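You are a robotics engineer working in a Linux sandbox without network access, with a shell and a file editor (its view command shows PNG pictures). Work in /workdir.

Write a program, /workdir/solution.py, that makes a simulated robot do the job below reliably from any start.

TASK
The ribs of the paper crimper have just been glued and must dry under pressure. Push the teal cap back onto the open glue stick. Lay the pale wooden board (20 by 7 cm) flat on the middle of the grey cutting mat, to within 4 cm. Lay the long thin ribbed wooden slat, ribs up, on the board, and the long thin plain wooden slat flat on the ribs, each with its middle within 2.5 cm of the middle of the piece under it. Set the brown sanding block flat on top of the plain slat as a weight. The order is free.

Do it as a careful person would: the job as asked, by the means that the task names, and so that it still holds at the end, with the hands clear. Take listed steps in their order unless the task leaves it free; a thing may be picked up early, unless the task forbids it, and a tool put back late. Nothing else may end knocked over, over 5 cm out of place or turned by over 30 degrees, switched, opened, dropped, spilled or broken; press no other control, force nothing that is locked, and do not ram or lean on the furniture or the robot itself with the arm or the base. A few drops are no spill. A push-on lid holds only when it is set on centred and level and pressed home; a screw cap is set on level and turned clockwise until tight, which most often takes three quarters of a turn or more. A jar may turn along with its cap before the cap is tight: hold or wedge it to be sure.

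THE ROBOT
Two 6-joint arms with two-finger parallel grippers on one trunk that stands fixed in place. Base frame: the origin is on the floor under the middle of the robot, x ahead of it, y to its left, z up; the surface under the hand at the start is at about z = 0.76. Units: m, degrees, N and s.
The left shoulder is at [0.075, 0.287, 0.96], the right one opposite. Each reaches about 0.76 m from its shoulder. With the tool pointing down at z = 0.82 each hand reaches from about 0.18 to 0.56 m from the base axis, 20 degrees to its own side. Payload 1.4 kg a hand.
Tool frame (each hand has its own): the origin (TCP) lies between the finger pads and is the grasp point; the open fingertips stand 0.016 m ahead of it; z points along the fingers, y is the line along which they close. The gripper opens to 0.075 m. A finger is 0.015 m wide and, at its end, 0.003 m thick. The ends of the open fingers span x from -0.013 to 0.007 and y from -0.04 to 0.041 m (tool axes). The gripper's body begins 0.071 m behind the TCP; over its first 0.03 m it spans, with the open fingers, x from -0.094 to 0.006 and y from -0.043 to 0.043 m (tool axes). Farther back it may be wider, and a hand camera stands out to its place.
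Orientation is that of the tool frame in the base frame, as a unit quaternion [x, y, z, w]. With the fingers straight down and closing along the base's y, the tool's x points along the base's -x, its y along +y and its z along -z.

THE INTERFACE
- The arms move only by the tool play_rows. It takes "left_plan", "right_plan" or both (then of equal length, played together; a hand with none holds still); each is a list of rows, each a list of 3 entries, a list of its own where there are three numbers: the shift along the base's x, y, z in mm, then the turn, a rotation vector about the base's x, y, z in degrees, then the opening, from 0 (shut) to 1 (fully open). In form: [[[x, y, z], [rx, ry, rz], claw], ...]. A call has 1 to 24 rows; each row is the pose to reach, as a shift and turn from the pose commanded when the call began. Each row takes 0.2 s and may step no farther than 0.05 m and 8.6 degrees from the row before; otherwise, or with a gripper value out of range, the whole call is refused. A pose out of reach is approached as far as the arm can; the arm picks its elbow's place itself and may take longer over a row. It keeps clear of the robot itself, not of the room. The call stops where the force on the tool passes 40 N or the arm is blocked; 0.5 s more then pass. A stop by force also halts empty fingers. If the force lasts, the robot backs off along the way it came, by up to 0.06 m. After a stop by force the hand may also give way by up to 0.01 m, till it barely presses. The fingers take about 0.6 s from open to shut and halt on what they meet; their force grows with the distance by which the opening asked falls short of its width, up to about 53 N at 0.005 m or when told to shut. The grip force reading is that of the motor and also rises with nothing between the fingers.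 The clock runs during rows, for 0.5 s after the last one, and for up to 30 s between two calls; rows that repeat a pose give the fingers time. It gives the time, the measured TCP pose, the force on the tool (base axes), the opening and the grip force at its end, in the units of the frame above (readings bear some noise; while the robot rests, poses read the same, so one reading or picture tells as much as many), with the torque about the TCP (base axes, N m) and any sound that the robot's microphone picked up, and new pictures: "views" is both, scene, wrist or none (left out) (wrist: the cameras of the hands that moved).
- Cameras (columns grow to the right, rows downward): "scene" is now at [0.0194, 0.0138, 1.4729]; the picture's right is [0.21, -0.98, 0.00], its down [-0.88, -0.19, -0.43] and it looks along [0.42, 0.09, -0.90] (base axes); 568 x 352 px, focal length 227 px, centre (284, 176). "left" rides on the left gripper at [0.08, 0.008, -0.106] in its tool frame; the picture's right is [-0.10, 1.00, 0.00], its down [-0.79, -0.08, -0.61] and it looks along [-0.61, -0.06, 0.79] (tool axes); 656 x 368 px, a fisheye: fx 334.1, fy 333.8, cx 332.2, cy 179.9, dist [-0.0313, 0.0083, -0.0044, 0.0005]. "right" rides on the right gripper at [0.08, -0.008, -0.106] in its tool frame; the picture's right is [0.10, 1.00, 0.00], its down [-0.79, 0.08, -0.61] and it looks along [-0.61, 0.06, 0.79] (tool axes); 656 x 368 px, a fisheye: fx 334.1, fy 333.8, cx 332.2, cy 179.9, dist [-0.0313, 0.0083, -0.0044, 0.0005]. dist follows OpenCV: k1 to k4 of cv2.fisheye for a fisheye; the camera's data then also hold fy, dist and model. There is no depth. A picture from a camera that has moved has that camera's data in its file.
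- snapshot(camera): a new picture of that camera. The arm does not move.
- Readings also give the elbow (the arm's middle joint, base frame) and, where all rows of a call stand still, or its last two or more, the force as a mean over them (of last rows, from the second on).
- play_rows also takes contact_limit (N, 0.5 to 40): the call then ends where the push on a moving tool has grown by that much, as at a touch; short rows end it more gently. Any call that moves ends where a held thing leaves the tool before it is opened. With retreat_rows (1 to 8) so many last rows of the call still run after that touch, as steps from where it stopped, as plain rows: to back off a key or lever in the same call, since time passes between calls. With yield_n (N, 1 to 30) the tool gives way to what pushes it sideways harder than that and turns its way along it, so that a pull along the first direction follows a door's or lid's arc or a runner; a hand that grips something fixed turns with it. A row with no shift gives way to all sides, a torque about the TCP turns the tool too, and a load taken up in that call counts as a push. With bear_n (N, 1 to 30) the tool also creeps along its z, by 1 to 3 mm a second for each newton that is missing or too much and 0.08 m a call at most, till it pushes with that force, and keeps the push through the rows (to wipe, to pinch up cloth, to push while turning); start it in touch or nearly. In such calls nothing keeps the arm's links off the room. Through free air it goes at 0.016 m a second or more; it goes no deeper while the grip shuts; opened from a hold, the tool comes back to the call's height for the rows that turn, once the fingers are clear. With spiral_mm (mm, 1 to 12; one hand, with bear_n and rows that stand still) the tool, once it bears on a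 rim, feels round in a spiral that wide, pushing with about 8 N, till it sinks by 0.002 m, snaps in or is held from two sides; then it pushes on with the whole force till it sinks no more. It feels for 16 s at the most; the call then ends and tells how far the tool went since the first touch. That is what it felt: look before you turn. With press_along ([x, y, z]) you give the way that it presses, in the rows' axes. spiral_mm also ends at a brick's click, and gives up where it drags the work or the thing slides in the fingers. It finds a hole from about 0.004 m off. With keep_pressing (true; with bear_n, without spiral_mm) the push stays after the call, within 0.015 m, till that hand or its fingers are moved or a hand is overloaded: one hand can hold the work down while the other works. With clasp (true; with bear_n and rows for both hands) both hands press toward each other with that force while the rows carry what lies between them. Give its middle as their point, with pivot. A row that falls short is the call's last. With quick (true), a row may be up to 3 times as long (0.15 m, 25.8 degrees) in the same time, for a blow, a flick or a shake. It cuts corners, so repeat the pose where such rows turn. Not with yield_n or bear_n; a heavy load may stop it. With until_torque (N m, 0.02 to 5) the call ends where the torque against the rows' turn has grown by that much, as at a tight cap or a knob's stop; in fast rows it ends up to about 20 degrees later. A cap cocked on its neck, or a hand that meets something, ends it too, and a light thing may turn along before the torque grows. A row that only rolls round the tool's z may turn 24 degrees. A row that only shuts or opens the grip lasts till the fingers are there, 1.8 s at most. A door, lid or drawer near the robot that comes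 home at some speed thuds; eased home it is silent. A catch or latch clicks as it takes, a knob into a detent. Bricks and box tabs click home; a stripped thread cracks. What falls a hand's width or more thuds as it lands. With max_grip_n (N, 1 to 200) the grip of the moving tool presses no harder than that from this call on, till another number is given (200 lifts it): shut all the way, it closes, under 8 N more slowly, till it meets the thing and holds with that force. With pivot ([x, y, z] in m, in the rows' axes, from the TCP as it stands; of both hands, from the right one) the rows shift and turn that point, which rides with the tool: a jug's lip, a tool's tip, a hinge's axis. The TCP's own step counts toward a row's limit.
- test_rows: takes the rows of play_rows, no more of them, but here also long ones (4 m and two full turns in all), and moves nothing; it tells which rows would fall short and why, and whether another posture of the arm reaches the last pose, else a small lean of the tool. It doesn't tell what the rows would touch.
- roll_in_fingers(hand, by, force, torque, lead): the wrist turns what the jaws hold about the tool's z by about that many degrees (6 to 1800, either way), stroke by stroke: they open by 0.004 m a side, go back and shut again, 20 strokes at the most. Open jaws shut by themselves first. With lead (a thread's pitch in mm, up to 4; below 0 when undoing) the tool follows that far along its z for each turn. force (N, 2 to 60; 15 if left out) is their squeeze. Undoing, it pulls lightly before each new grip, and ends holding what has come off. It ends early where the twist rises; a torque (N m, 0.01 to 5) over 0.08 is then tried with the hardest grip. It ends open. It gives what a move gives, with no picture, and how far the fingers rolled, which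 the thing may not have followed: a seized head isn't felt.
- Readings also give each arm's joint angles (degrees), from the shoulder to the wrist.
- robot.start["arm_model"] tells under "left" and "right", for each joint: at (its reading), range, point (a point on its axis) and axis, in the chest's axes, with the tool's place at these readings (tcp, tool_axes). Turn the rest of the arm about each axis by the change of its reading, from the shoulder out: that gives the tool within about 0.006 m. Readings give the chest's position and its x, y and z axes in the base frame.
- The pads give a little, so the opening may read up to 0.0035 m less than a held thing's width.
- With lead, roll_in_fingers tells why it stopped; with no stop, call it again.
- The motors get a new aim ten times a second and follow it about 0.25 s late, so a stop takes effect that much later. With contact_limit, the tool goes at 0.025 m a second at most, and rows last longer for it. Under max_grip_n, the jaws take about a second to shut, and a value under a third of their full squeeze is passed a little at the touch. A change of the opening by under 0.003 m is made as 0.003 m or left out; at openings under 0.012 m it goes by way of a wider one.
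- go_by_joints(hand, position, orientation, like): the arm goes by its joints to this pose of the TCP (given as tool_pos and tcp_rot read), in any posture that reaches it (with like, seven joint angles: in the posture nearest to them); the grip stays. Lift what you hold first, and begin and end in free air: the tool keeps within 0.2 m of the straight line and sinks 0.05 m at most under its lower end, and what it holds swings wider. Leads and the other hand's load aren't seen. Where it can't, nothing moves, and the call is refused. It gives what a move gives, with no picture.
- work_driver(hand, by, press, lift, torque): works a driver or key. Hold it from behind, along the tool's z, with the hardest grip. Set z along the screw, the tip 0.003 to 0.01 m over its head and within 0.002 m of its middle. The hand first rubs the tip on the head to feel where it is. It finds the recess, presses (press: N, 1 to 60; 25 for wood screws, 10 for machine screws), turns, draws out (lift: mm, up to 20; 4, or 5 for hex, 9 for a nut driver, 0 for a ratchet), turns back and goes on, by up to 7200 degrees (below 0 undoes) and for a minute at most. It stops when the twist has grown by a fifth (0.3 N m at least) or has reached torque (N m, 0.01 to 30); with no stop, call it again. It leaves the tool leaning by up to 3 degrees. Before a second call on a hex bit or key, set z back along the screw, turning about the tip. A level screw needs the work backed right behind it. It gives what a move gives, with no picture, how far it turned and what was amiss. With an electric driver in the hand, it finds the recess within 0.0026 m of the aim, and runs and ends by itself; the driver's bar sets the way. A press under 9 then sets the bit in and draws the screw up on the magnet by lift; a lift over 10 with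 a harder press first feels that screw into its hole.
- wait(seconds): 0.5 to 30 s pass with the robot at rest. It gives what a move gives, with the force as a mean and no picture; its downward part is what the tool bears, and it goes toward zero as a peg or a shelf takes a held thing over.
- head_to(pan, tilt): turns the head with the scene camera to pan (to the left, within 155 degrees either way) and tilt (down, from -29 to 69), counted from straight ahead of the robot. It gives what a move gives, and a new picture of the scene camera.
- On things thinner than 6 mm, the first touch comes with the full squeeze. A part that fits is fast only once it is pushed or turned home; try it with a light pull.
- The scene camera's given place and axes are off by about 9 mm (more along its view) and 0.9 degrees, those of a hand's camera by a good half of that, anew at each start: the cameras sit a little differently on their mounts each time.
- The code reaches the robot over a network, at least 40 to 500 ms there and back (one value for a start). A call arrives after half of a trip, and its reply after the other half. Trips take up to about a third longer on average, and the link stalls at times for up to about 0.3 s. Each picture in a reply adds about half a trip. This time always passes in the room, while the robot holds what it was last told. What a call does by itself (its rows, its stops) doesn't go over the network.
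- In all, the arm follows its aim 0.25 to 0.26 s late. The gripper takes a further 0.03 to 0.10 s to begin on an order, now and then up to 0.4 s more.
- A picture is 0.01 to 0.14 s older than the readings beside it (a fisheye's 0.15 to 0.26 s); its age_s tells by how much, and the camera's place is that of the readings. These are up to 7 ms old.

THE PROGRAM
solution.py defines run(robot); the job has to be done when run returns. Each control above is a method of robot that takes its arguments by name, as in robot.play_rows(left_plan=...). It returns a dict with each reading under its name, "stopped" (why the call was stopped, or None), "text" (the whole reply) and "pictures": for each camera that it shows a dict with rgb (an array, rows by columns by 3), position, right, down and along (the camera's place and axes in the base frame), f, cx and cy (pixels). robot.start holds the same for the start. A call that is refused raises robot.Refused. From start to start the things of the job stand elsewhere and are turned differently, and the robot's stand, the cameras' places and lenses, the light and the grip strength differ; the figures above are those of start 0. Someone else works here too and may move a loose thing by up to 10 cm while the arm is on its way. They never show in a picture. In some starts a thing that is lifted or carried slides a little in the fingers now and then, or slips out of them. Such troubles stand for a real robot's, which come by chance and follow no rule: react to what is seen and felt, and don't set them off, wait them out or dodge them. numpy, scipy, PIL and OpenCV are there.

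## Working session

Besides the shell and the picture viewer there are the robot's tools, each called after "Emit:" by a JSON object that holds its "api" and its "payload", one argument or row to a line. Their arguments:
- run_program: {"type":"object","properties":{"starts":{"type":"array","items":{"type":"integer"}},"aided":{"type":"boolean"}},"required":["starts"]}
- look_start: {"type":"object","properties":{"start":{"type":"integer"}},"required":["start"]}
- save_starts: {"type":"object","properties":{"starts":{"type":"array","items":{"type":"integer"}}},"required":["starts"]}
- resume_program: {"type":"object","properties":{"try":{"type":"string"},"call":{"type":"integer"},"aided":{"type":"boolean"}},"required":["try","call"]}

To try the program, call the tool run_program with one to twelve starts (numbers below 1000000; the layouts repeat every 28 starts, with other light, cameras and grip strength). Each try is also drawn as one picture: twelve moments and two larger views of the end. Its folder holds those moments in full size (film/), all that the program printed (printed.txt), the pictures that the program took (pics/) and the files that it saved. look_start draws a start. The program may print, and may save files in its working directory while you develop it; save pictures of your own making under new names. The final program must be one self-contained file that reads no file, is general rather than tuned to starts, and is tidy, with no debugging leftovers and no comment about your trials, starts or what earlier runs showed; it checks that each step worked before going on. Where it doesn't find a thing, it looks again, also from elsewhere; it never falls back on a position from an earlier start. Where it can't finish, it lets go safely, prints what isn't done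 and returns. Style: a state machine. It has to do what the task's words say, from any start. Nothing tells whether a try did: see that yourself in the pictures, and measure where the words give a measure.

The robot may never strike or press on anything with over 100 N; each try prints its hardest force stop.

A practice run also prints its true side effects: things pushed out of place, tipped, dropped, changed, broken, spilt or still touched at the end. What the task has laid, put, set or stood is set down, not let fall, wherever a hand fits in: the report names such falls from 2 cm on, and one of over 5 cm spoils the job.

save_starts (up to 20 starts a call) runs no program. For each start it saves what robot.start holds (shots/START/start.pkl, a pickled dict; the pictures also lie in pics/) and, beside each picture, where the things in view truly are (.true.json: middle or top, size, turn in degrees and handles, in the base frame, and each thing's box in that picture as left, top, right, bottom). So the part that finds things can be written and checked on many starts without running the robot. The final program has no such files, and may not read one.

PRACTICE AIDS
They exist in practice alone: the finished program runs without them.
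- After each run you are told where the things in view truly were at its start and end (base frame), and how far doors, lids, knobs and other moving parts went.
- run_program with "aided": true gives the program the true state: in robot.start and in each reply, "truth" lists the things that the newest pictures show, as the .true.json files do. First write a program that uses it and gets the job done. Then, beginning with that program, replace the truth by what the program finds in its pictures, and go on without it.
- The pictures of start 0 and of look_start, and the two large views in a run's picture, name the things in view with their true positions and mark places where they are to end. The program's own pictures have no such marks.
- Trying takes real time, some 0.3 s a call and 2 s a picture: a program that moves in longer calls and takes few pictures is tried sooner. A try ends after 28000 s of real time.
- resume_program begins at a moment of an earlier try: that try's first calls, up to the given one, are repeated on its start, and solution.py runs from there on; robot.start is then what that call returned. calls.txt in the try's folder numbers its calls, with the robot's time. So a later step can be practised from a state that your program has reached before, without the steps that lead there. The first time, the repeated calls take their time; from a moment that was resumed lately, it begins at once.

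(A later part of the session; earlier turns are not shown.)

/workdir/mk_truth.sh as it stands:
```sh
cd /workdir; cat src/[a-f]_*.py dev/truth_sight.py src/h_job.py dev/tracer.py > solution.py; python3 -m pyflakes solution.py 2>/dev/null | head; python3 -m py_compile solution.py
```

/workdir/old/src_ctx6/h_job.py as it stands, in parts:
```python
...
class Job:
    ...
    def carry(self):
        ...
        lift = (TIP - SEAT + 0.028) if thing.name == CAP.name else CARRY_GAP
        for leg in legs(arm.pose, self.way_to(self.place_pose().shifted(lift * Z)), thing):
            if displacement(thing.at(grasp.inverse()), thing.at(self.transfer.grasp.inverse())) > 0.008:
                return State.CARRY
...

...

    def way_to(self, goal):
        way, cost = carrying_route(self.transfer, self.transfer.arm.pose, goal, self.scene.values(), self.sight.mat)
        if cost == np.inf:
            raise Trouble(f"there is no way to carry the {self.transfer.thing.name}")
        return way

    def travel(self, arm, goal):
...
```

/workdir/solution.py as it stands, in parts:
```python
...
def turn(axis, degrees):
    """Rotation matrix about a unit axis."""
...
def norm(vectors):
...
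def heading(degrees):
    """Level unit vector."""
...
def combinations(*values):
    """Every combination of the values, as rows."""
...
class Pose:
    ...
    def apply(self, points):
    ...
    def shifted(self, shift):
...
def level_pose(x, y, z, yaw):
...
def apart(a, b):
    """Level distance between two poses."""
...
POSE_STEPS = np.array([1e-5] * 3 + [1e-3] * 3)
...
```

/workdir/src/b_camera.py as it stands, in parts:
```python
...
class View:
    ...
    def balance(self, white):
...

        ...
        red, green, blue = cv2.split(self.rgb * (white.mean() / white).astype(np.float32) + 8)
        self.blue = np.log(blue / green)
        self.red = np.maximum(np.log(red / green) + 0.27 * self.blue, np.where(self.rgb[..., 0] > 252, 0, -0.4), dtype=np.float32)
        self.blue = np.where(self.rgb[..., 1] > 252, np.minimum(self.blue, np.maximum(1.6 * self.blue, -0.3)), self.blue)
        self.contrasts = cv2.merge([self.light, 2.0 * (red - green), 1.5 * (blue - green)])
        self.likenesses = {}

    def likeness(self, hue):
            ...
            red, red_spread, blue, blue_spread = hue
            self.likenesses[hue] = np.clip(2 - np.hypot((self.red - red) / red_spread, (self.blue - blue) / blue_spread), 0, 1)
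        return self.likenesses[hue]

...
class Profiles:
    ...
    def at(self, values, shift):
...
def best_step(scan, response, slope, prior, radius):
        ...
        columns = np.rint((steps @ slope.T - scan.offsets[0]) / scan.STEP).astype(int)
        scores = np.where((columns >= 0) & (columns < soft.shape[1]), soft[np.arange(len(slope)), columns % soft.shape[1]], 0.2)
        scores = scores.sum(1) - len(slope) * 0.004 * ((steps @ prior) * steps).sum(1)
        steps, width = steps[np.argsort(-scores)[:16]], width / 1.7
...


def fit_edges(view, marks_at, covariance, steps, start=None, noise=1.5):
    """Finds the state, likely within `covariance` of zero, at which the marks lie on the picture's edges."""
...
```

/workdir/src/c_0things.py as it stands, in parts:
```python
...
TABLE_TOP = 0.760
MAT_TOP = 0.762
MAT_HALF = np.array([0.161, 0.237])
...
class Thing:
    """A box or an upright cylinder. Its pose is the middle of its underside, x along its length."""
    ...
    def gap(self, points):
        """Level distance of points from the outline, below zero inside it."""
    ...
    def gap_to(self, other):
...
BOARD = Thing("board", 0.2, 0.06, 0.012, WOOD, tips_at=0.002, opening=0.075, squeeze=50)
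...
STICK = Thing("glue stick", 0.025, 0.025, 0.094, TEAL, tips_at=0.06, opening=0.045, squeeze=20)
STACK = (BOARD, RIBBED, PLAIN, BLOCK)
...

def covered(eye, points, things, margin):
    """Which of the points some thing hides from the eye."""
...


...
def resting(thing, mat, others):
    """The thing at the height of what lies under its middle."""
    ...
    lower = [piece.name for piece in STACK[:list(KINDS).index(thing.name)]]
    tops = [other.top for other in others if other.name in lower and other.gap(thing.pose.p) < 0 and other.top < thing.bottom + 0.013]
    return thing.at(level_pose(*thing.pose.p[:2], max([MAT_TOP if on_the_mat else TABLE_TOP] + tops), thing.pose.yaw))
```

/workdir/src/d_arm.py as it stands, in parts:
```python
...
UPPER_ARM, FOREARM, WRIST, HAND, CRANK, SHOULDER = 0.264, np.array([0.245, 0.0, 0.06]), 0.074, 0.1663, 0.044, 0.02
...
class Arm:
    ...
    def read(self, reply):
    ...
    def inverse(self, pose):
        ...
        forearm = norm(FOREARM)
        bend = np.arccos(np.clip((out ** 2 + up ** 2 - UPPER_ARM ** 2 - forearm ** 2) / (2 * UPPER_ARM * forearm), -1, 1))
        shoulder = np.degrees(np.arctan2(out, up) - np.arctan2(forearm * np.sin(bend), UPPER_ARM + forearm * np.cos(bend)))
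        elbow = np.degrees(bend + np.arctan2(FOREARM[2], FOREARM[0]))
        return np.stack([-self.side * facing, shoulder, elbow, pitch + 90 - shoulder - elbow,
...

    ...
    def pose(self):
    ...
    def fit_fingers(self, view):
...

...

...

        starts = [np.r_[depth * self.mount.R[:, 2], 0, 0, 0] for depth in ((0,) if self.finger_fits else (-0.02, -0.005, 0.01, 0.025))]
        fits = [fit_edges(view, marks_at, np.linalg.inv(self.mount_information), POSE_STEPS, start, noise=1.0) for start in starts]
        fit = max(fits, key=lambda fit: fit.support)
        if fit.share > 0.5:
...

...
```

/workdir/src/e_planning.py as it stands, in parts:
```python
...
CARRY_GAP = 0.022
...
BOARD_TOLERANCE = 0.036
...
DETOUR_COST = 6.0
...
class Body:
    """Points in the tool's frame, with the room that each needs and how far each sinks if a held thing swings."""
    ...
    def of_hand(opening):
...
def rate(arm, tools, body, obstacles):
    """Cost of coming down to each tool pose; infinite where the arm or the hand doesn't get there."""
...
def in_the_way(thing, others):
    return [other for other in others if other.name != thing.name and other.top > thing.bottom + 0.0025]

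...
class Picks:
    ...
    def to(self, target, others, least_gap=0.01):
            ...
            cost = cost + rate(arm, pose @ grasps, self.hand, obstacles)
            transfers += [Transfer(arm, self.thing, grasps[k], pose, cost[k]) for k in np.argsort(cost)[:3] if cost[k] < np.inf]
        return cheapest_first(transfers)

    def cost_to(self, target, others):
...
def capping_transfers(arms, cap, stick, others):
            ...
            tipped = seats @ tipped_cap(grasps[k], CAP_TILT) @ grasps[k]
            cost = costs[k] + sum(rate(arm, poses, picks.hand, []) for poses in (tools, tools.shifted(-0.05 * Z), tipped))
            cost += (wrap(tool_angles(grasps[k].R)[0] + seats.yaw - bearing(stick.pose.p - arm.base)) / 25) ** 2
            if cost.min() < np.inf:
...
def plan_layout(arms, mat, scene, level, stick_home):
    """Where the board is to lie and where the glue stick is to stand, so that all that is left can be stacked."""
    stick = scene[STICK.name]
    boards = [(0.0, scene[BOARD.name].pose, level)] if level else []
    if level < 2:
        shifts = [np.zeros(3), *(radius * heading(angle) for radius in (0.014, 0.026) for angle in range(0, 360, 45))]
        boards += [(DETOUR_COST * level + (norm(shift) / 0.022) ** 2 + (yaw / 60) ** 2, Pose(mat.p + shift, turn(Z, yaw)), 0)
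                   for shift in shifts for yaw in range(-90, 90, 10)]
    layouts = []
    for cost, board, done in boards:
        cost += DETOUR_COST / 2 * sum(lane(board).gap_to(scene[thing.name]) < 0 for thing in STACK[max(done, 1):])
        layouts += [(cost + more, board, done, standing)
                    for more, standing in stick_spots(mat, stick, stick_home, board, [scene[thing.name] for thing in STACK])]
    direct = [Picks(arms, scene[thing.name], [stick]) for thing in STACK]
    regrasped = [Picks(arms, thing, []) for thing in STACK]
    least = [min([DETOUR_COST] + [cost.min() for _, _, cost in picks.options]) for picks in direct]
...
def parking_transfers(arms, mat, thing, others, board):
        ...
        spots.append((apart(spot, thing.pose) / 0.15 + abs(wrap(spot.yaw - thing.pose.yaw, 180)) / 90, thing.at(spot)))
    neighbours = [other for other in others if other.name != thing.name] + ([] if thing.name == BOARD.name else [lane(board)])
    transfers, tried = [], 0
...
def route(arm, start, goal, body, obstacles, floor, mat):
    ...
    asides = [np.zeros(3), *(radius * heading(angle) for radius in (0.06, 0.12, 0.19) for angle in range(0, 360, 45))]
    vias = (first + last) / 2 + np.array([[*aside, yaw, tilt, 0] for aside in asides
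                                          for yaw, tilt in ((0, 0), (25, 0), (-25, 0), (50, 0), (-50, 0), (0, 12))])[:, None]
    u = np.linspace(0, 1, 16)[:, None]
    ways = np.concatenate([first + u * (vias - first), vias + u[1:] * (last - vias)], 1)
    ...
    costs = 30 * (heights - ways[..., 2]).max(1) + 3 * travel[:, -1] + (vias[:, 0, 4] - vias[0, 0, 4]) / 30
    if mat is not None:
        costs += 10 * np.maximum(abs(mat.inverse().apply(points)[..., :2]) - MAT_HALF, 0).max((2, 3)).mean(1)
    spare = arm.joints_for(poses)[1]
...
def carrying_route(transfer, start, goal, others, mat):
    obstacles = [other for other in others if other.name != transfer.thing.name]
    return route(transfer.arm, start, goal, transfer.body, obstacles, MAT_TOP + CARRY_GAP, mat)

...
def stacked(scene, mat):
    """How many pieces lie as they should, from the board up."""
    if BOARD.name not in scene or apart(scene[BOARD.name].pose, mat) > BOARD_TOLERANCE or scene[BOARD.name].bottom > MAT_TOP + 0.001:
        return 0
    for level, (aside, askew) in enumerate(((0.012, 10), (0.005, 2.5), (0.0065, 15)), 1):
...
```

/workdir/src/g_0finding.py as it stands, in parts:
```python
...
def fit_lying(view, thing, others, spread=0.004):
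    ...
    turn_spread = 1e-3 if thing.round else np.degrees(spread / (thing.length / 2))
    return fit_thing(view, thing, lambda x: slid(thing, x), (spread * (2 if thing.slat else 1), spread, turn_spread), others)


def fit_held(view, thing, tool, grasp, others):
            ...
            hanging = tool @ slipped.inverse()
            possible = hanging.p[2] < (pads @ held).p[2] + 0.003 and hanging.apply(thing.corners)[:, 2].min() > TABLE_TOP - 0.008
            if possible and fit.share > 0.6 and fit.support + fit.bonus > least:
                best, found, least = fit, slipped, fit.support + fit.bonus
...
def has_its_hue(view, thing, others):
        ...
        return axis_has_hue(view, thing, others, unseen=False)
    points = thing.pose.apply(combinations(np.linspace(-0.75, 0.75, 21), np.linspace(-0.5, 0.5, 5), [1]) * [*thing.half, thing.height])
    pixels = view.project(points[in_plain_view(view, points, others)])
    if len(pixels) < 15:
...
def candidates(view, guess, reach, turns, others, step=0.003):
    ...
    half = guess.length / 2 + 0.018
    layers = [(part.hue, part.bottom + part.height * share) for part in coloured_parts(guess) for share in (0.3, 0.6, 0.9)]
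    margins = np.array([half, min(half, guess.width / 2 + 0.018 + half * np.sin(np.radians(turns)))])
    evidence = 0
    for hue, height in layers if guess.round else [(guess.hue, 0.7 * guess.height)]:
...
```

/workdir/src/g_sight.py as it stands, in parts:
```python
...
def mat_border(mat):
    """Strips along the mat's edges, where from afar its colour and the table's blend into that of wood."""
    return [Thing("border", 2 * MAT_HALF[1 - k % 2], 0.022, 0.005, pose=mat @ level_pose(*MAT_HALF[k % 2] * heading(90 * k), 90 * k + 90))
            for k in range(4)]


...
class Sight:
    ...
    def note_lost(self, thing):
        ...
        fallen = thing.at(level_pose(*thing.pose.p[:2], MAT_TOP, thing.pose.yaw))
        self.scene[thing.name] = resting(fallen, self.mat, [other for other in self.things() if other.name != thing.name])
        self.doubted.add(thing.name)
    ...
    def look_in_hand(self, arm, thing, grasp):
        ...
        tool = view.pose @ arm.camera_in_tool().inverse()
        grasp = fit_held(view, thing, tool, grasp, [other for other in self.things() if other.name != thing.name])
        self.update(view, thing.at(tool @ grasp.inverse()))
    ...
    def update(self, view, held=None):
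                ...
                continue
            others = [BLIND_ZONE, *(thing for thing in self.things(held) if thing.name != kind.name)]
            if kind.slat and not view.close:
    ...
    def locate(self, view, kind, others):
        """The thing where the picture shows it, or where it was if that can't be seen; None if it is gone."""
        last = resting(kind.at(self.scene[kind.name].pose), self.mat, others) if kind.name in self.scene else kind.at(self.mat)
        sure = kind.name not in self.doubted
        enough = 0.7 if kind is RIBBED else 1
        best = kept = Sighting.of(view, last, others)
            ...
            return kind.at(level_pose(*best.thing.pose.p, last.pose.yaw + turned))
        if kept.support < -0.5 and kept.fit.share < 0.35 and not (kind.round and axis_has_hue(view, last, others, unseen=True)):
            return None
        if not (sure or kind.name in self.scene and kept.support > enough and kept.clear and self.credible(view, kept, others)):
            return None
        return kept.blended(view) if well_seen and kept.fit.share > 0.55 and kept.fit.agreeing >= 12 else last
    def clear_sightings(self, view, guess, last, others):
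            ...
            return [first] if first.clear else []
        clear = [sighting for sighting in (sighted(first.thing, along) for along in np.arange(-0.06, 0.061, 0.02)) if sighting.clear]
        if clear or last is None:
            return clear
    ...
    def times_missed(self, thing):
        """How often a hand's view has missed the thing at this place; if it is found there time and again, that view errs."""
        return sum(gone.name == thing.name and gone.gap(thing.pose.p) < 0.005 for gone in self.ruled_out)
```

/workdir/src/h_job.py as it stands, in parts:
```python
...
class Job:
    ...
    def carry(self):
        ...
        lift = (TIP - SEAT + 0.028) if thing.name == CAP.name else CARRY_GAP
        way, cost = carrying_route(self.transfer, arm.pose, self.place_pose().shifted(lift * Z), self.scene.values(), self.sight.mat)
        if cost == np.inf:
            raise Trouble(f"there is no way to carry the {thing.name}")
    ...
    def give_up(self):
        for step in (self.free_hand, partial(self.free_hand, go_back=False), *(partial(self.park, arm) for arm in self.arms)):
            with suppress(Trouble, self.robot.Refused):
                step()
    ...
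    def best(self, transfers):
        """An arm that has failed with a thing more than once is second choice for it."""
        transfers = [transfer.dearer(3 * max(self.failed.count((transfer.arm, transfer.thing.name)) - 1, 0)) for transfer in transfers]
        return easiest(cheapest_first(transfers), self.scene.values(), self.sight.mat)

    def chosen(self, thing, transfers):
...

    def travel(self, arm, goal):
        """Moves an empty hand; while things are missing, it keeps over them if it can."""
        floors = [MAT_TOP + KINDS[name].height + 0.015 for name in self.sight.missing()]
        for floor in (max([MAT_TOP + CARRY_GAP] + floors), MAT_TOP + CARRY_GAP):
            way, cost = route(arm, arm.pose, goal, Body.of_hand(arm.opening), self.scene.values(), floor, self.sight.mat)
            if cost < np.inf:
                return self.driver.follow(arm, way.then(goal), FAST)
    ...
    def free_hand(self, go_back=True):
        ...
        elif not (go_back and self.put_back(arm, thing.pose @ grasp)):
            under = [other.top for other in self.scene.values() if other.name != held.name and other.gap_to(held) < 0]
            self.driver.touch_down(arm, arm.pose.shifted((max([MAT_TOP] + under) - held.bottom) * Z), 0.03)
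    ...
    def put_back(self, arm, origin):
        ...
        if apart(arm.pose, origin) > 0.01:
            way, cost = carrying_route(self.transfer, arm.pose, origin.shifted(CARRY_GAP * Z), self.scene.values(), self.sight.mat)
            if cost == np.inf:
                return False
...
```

```bash
cd /workdir && python3 - <<'E'
def sub(f,a,b):
    f='src/'+f
    s=open(f).read(); assert s.count(a)==1,(f,a,s.count(a)); open(f,'w').write(s.replace(a,b))
f='b_camera.py'
sub(f,'''        self.blue = np.log(blue / green)
        self.red = np.maximum(np.log(red / green) + 0.27 * self.blue, np.where(self.rgb[..., 0] > 252, 0, -0.4), dtype=np.float32)
        self.blue = np.where(self.rgb[..., 1] > 252, np.minimum(self.blue, np.maximum(1.6 * self.blue, -0.3)), self.blue)
''','''        redness, blueness, clipped = np.log(red / green), np.log(blue / green), self.rgb > 252
        self.red = np.maximum(redness + 0.27 * blueness, np.where(clipped[..., 0], 0, -0.4), dtype=np.float32)
        self.blue = np.where(clipped[..., 1], np.minimum(blueness, np.maximum(1.6 * blueness, -0.3)), blueness)
''')
sub(f,'''            self.likenesses[hue] = np.clip(2 - np.hypot((self.red - red) / red_spread, (self.blue - blue) / blue_spread), 0, 1)
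''','''            distance = np.hypot((self.red - red) / red_spread, (self.blue - blue) / blue_spread)
            self.likenesses[hue] = np.clip(2 - distance, 0, 1)
''')
sub(f,'''        scores = np.where((columns >= 0) & (columns < soft.shape[1]), soft[np.arange(len(slope)), columns % soft.shape[1]], 0.2)
''','''        on_line = (columns >= 0) & (columns < soft.shape[1])
        scores = np.where(on_line, soft[np.arange(len(slope)), columns % soft.shape[1]], 0.2)
''')
f='c_0things.py'
sub(f,'''    tops = [other.top for other in others if other.name in lower and other.gap(thing.pose.p) < 0 and other.top < thing.bottom + 0.013]
    return thing.at(level_pose(*thing.pose.p[:2], max([MAT_TOP if on_the_mat else TABLE_TOP] + tops), thing.pose.yaw))
''','''    tops = [other.top for other in others
            if other.name in lower and other.gap(thing.pose.p) < 0 and other.top < thing.bottom + 0.013]
    return thing.at(level_pose(*thing.pose.p[:2], max([MAT_TOP if on_the_mat else TABLE_TOP] + tops), thing.pose.yaw))
''')
sub(f,'''def covered(eye''','''def besides(thing, things):
    return [other for other in things if other.name != thing.name]


def covered(eye''')
f='d_arm.py'
sub(f,'''        bend = np.arccos(np.clip((out ** 2 + up ** 2 - UPPER_ARM ** 2 - forearm ** 2) / (2 * UPPER_ARM * forearm), -1, 1))
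        shoulder = np.degrees(np.arctan2(out, up) - np.arctan2(forearm * np.sin(bend), UPPER_ARM + forearm * np.cos(bend)))
''','''        cosine = (out ** 2 + up ** 2 - UPPER_ARM ** 2 - forearm ** 2) / (2 * UPPER_ARM * forearm)
        bend = np.arccos(np.clip(cosine, -1, 1))
        raised = np.arctan2(forearm * np.sin(bend), UPPER_ARM + forearm * np.cos(bend))
        shoulder = np.degrees(np.arctan2(out, up) - raised)
''')
sub(f,'''        starts = [np.r_[depth * self.mount.R[:, 2], 0, 0, 0] for depth in ((0,) if self.finger_fits else (-0.02, -0.005, 0.01, 0.025))]
        fits = [fit_edges(view, marks_at, np.linalg.inv(self.mount_information), POSE_STEPS, start, noise=1.0) for start in starts]
''','''        depths = (0,) if self.finger_fits else (-0.02, -0.005, 0.01, 0.025)
        starts = [np.r_[depth * self.mount.R[:, 2], 0, 0, 0] for depth in depths]
        covariance = np.linalg.inv(self.mount_information)
        fits = [fit_edges(view, marks_at, covariance, POSE_STEPS, start, noise=1.0) for start in starts]
''')
f='e_planning.py'
sub(f,'''            transfers += [Transfer(arm, self.thing, grasps[k], pose, cost[k]) for k in np.argsort(cost)[:3] if cost[k] < np.inf]
''','''            transfers += [Transfer(arm, self.thing, grasps[k], pose, cost[k])
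                          for k in np.argsort(cost)[:3] if cost[k] < np.inf]
''')
sub(f,'''            cost = costs[k] + sum(rate(arm, poses, picks.hand, []) for poses in (tools, tools.shifted(-0.05 * Z), tipped))
''','''            pressing = tools.shifted(-0.05 * Z)
            cost = costs[k] + sum(rate(arm, poses, picks.hand, []) for poses in (tools, pressing, tipped))
''')
sub(f,'''        boards += [(DETOUR_COST * level + (norm(shift) / 0.022) ** 2 + (yaw / 60) ** 2, Pose(mat.p + shift, turn(Z, yaw)), 0)
                   for shift in shifts for yaw in range(-90, 90, 10)]
    layouts = []
''','''        for shift, yaw in itertools.product(shifts, range(-90, 90, 10)):
            cost = DETOUR_COST * level + (norm(shift) / 0.022) ** 2 + (yaw / 60) ** 2
            boards.append((cost, Pose(mat.p + shift, turn(Z, yaw)), 0))
    layouts = []
''')
sub(f,'''        cost += DETOUR_COST / 2 * sum(lane(board).gap_to(scene[thing.name]) < 0 for thing in STACK[max(done, 1):])
        layouts += [(cost + more, board, done, standing)
                    for more, standing in stick_spots(mat, stick, stick_home, board, [scene[thing.name] for thing in STACK])]
    direct = [Picks(arms, scene[thing.name], [stick]) for thing in STACK]
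''','''        cost += DETOUR_COST / 2 * sum(lane(board).gap_to(piece) < 0 for piece in pieces[max(done, 1):])
        layouts += [(cost + more, board, done, standing)
                    for more, standing in stick_spots(mat, stick, stick_home, board, pieces)]
    direct = [Picks(arms, piece, [stick]) for piece in pieces]
''')
sub(f,'''    stick = scene[STICK.name]
    boards = [''','''    stick, pieces = scene[STICK.name], [scene[thing.name] for thing in STACK]
    boards = [''')
sub(f,'''    neighbours = [other for other in others if other.name != thing.name] + (''','''    neighbours = besides(thing, others) + (''')
sub(f,'''    return [other for other in others if other.name != thing.name and other.top > thing.bottom + 0.0025]''','''    return [other for other in besides(thing, others) if other.top > thing.bottom + 0.0025]''')
sub(f,'''    vias = (first + last) / 2 + np.array([[*aside, yaw, tilt, 0] for aside in asides
                                          for yaw, tilt in ((0, 0), (25, 0), (-25, 0), (50, 0), (-50, 0), (0, 12))])[:, None]
''','''    turns = ((0, 0), (25, 0), (-25, 0), (50, 0), (-50, 0), (0, 12))
    vias = (first + last) / 2 + np.array([[*aside, yaw, tilt, 0] for aside in asides for yaw, tilt in turns])[:, None]
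''')
sub(f,'''    obstacles = [other for other in others if other.name != transfer.thing.name]
    return route(transfer.arm, start, goal, transfer.body, obstacles, MAT_TOP + CARRY_GAP, mat)''','''    return route(transfer.arm, start, goal, transfer.body, besides(transfer.thing, others), MAT_TOP + CARRY_GAP, mat)''')
sub(f,'''    if BOARD.name not in scene or apart(scene[BOARD.name].pose, mat) > BOARD_TOLERANCE or scene[BOARD.name].bottom > MAT_TOP + 0.001:
''','''    board = scene.get(BOARD.name)
    if board is None or apart(board.pose, mat) > BOARD_TOLERANCE or board.bottom > MAT_TOP + 0.001:
''')
sub(f,'''    if mat is not None:
        costs += 10''','''    if mat is not None:
        costs += 10''')
f='g_0finding.py'
sub(f,'''    return fit_thing(view, thing, lambda x: slid(thing, x), (spread * (2 if thing.slat else 1), spread, turn_spread), others)
''','''    spreads = (spread * (2 if thing.slat else 1), spread, turn_spread)
    return fit_thing(view, thing, partial(slid, thing), spreads, others)
''')
sub(f,'''            possible = hanging.p[2] < (pads @ held).p[2] + 0.003 and hanging.apply(thing.corners)[:, 2].min() > TABLE_TOP - 0.008
''','''            lowest = hanging.apply(thing.corners)[:, 2].min()
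            possible = hanging.p[2] < (pads @ held).p[2] + 0.003 and lowest > TABLE_TOP - 0.008
''')
sub(f,'''    points = thing.pose.apply(combinations(np.linspace(-0.75, 0.75, 21), np.linspace(-0.5, 0.5, 5), [1]) * [*thing.half, thing.height])
''','''    top = combinations(np.linspace(-0.75, 0.75, 21), np.linspace(-0.5, 0.5, 5), [1]) * [*thing.half, thing.height]
    points = thing.pose.apply(top)
''')
sub(f,'''    layers = [(part.hue, part.bottom + part.height * share) for part in coloured_parts(guess) for share in (0.3, 0.6, 0.9)]
''','''    layers = [(part.hue, part.bottom + part.height * share)
              for part in coloured_parts(guess) for share in (0.3, 0.6, 0.9)]
''')
f='g_sight.py'
sub(f,'''    return [Thing("border", 2 * MAT_HALF[1 - k % 2], 0.022, 0.005, pose=mat @ level_pose(*MAT_HALF[k % 2] * heading(90 * k), 90 * k + 90))
            for k in range(4)]
''','''    middles = [level_pose(*MAT_HALF[k % 2] * heading(90 * k), 90 * k + 90) for k in range(4)]
    return [Thing("border", 2 * MAT_HALF[1 - k % 2], 0.022, 0.005, pose=mat @ middles[k]) for k in range(4)]
''')
sub(f,'''resting(fallen, self.mat, [other for other in self.things() if other.name != thing.name])''','''resting(fallen, self.mat, besides(thing, self.things()))''')
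sub(f,'''grasp, [other for other in self.things() if other.name != thing.name])''','''grasp, besides(thing, self.things()))''')
sub(f,'''[BLIND_ZONE, *(thing for thing in self.things(held) if thing.name != kind.name)]''','''[BLIND_ZONE, *besides(kind, self.things(held))]''')
sub(f,'''        last = resting(kind.at(self.scene[kind.name].pose), self.mat, others) if kind.name in self.scene else kind.at(self.mat)
        sure = kind.name not in self.doubted
''','''        known, sure = kind.name in self.scene, kind.name not in self.doubted
        last = resting(kind.at(self.scene[kind.name].pose), self.mat, others) if known else kind.at(self.mat)
''')
sub(f,'''        if kept.support < -0.5 and kept.fit.share < 0.35 and not (kind.round and axis_has_hue(view, last, others, unseen=True)):
            return None
        if not (sure or kind.name in self.scene and kept.support > enough and kept.clear and self.credible(view, kept, others)):
''','''        refuted = kept.support < -0.5 and kept.fit.share < 0.35
        if refuted and not (kind.round and axis_has_hue(view, last, others, unseen=True)):
            return None
        if not (sure or known and kept.support > enough and kept.clear and self.credible(view, kept, others)):
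''')
sub(f,'''        clear = [sighting for sighting in (sighted(first.thing, along) for along in np.arange(-0.06, 0.061, 0.02)) if sighting.clear]
''','''        shifted = (sighted(first.thing, along) for along in np.arange(-0.06, 0.061, 0.02))
        clear = [sighting for sighting in shifted if sighting.clear]
''')
sub(f,'''"""How often a hand's view has missed the thing at this place; if it is found there time and again, that view errs."""''','''"""How often a hand's view has missed the thing here; if it is found here time and again, that view errs."""''')
f='h_job.py'
sub(f,'''carrying_route(self.transfer, arm.pose, self.place_pose().shifted(lift * Z), self.scene.values(), self.sight.mat)
        if cost == np.inf:''','''self.way_to(self.place_pose().shifted(lift * Z))
        if way is None:''')
sub(f,'''        way, cost = self.way_to(self.place''','''        way = self.way_to(self.place''')
sub(f,'''            way, cost = carrying_route(self.transfer, arm.pose, origin.shifted(CARRY_GAP * Z), self.scene.values(), self.sight.mat)
            if cost == np.inf:''','''            way = self.way_to(origin.shifted(CARRY_GAP * Z))
            if way is None:''')
sub(f,'''    def travel(self, arm, goal):''','''    def way_to(self, goal):
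        """The way for the hand with the thing that it holds; None if there is none."""
        way, cost = carrying_route(self.transfer, self.transfer.arm.pose, goal, self.scene.values(), self.sight.mat)
        return way if cost < np.inf else None

    def travel(self, arm, goal):''')
sub(f,'''        for step in (self.free_hand, partial(self.free_hand, go_back=False), *(partial(self.park, arm) for arm in self.arms)):
''','''        parkings = [partial(self.park, arm) for arm in self.arms]
        for step in (self.free_hand, partial(self.free_hand, go_back=False), *parkings):
''')
sub(f,'''        transfers = [transfer.dearer(3 * max(self.failed.count((transfer.arm, transfer.thing.name)) - 1, 0)) for transfer in transfers]
''','''        transfers = [transfer.dearer(3 * max(self.failed.count((transfer.arm, transfer.thing.name)) - 1, 0))
                     for transfer in transfers]
''')
sub(f,'''        for floor in (max([MAT_TOP + CARRY_GAP] + floors), MAT_TOP + CARRY_GAP):
            way, cost = route(arm, arm.pose, goal, Body.of_hand(arm.opening), self.scene.values(), floor, self.sight.mat)
''','''        hand = Body.of_hand(arm.opening)
        for floor in (max([MAT_TOP + CARRY_GAP] + floors), MAT_TOP + CARRY_GAP):
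            way, cost = route(arm, arm.pose, goal, hand, self.scene.values(), floor, self.sight.mat)
''')
sub(f,'''[other.top for other in self.scene.values() if other.name != held.name and other.gap_to(held) < 0]''','''[other.top for other in besides(held, self.scene.values()) if other.gap_to(held) < 0]''')
E
awk 'length>120{print FILENAME": "$0}' src/*.py; sh mk_final.sh; tail -c 300 solution.py; grep -n -B3 '^# -----' solution.py | grep -v '^--' | awk -F'[-:]' '{printf "%s", (length($0)<=5? "_":"x")} /# ---/{print ""}'; python3 -m pyflakes solution.py 2>&1 | head; python3 -m pycodestyle --max-line-length=120 solution.py 2>&1 | head
```

```text
er.touch_down(arm, origin, 0.03)
        return True

    def let_go(self, arm, opening):
        self.driver.relax(arm)
        self.driver.grip(arm, opening)
        self.first_grasp = None
        self.driver.line(arm, arm.pose.shifted(HOVER * Z), 2 * SLOW)


def run(robot):
    Job(robot).run()
_x_x
x__x
x__x
x__x
x__x
x__x
x__x
x__x
x__x
x__x
python3.13: No module named pyflakes
python3.13: No module named pycodestyle
```

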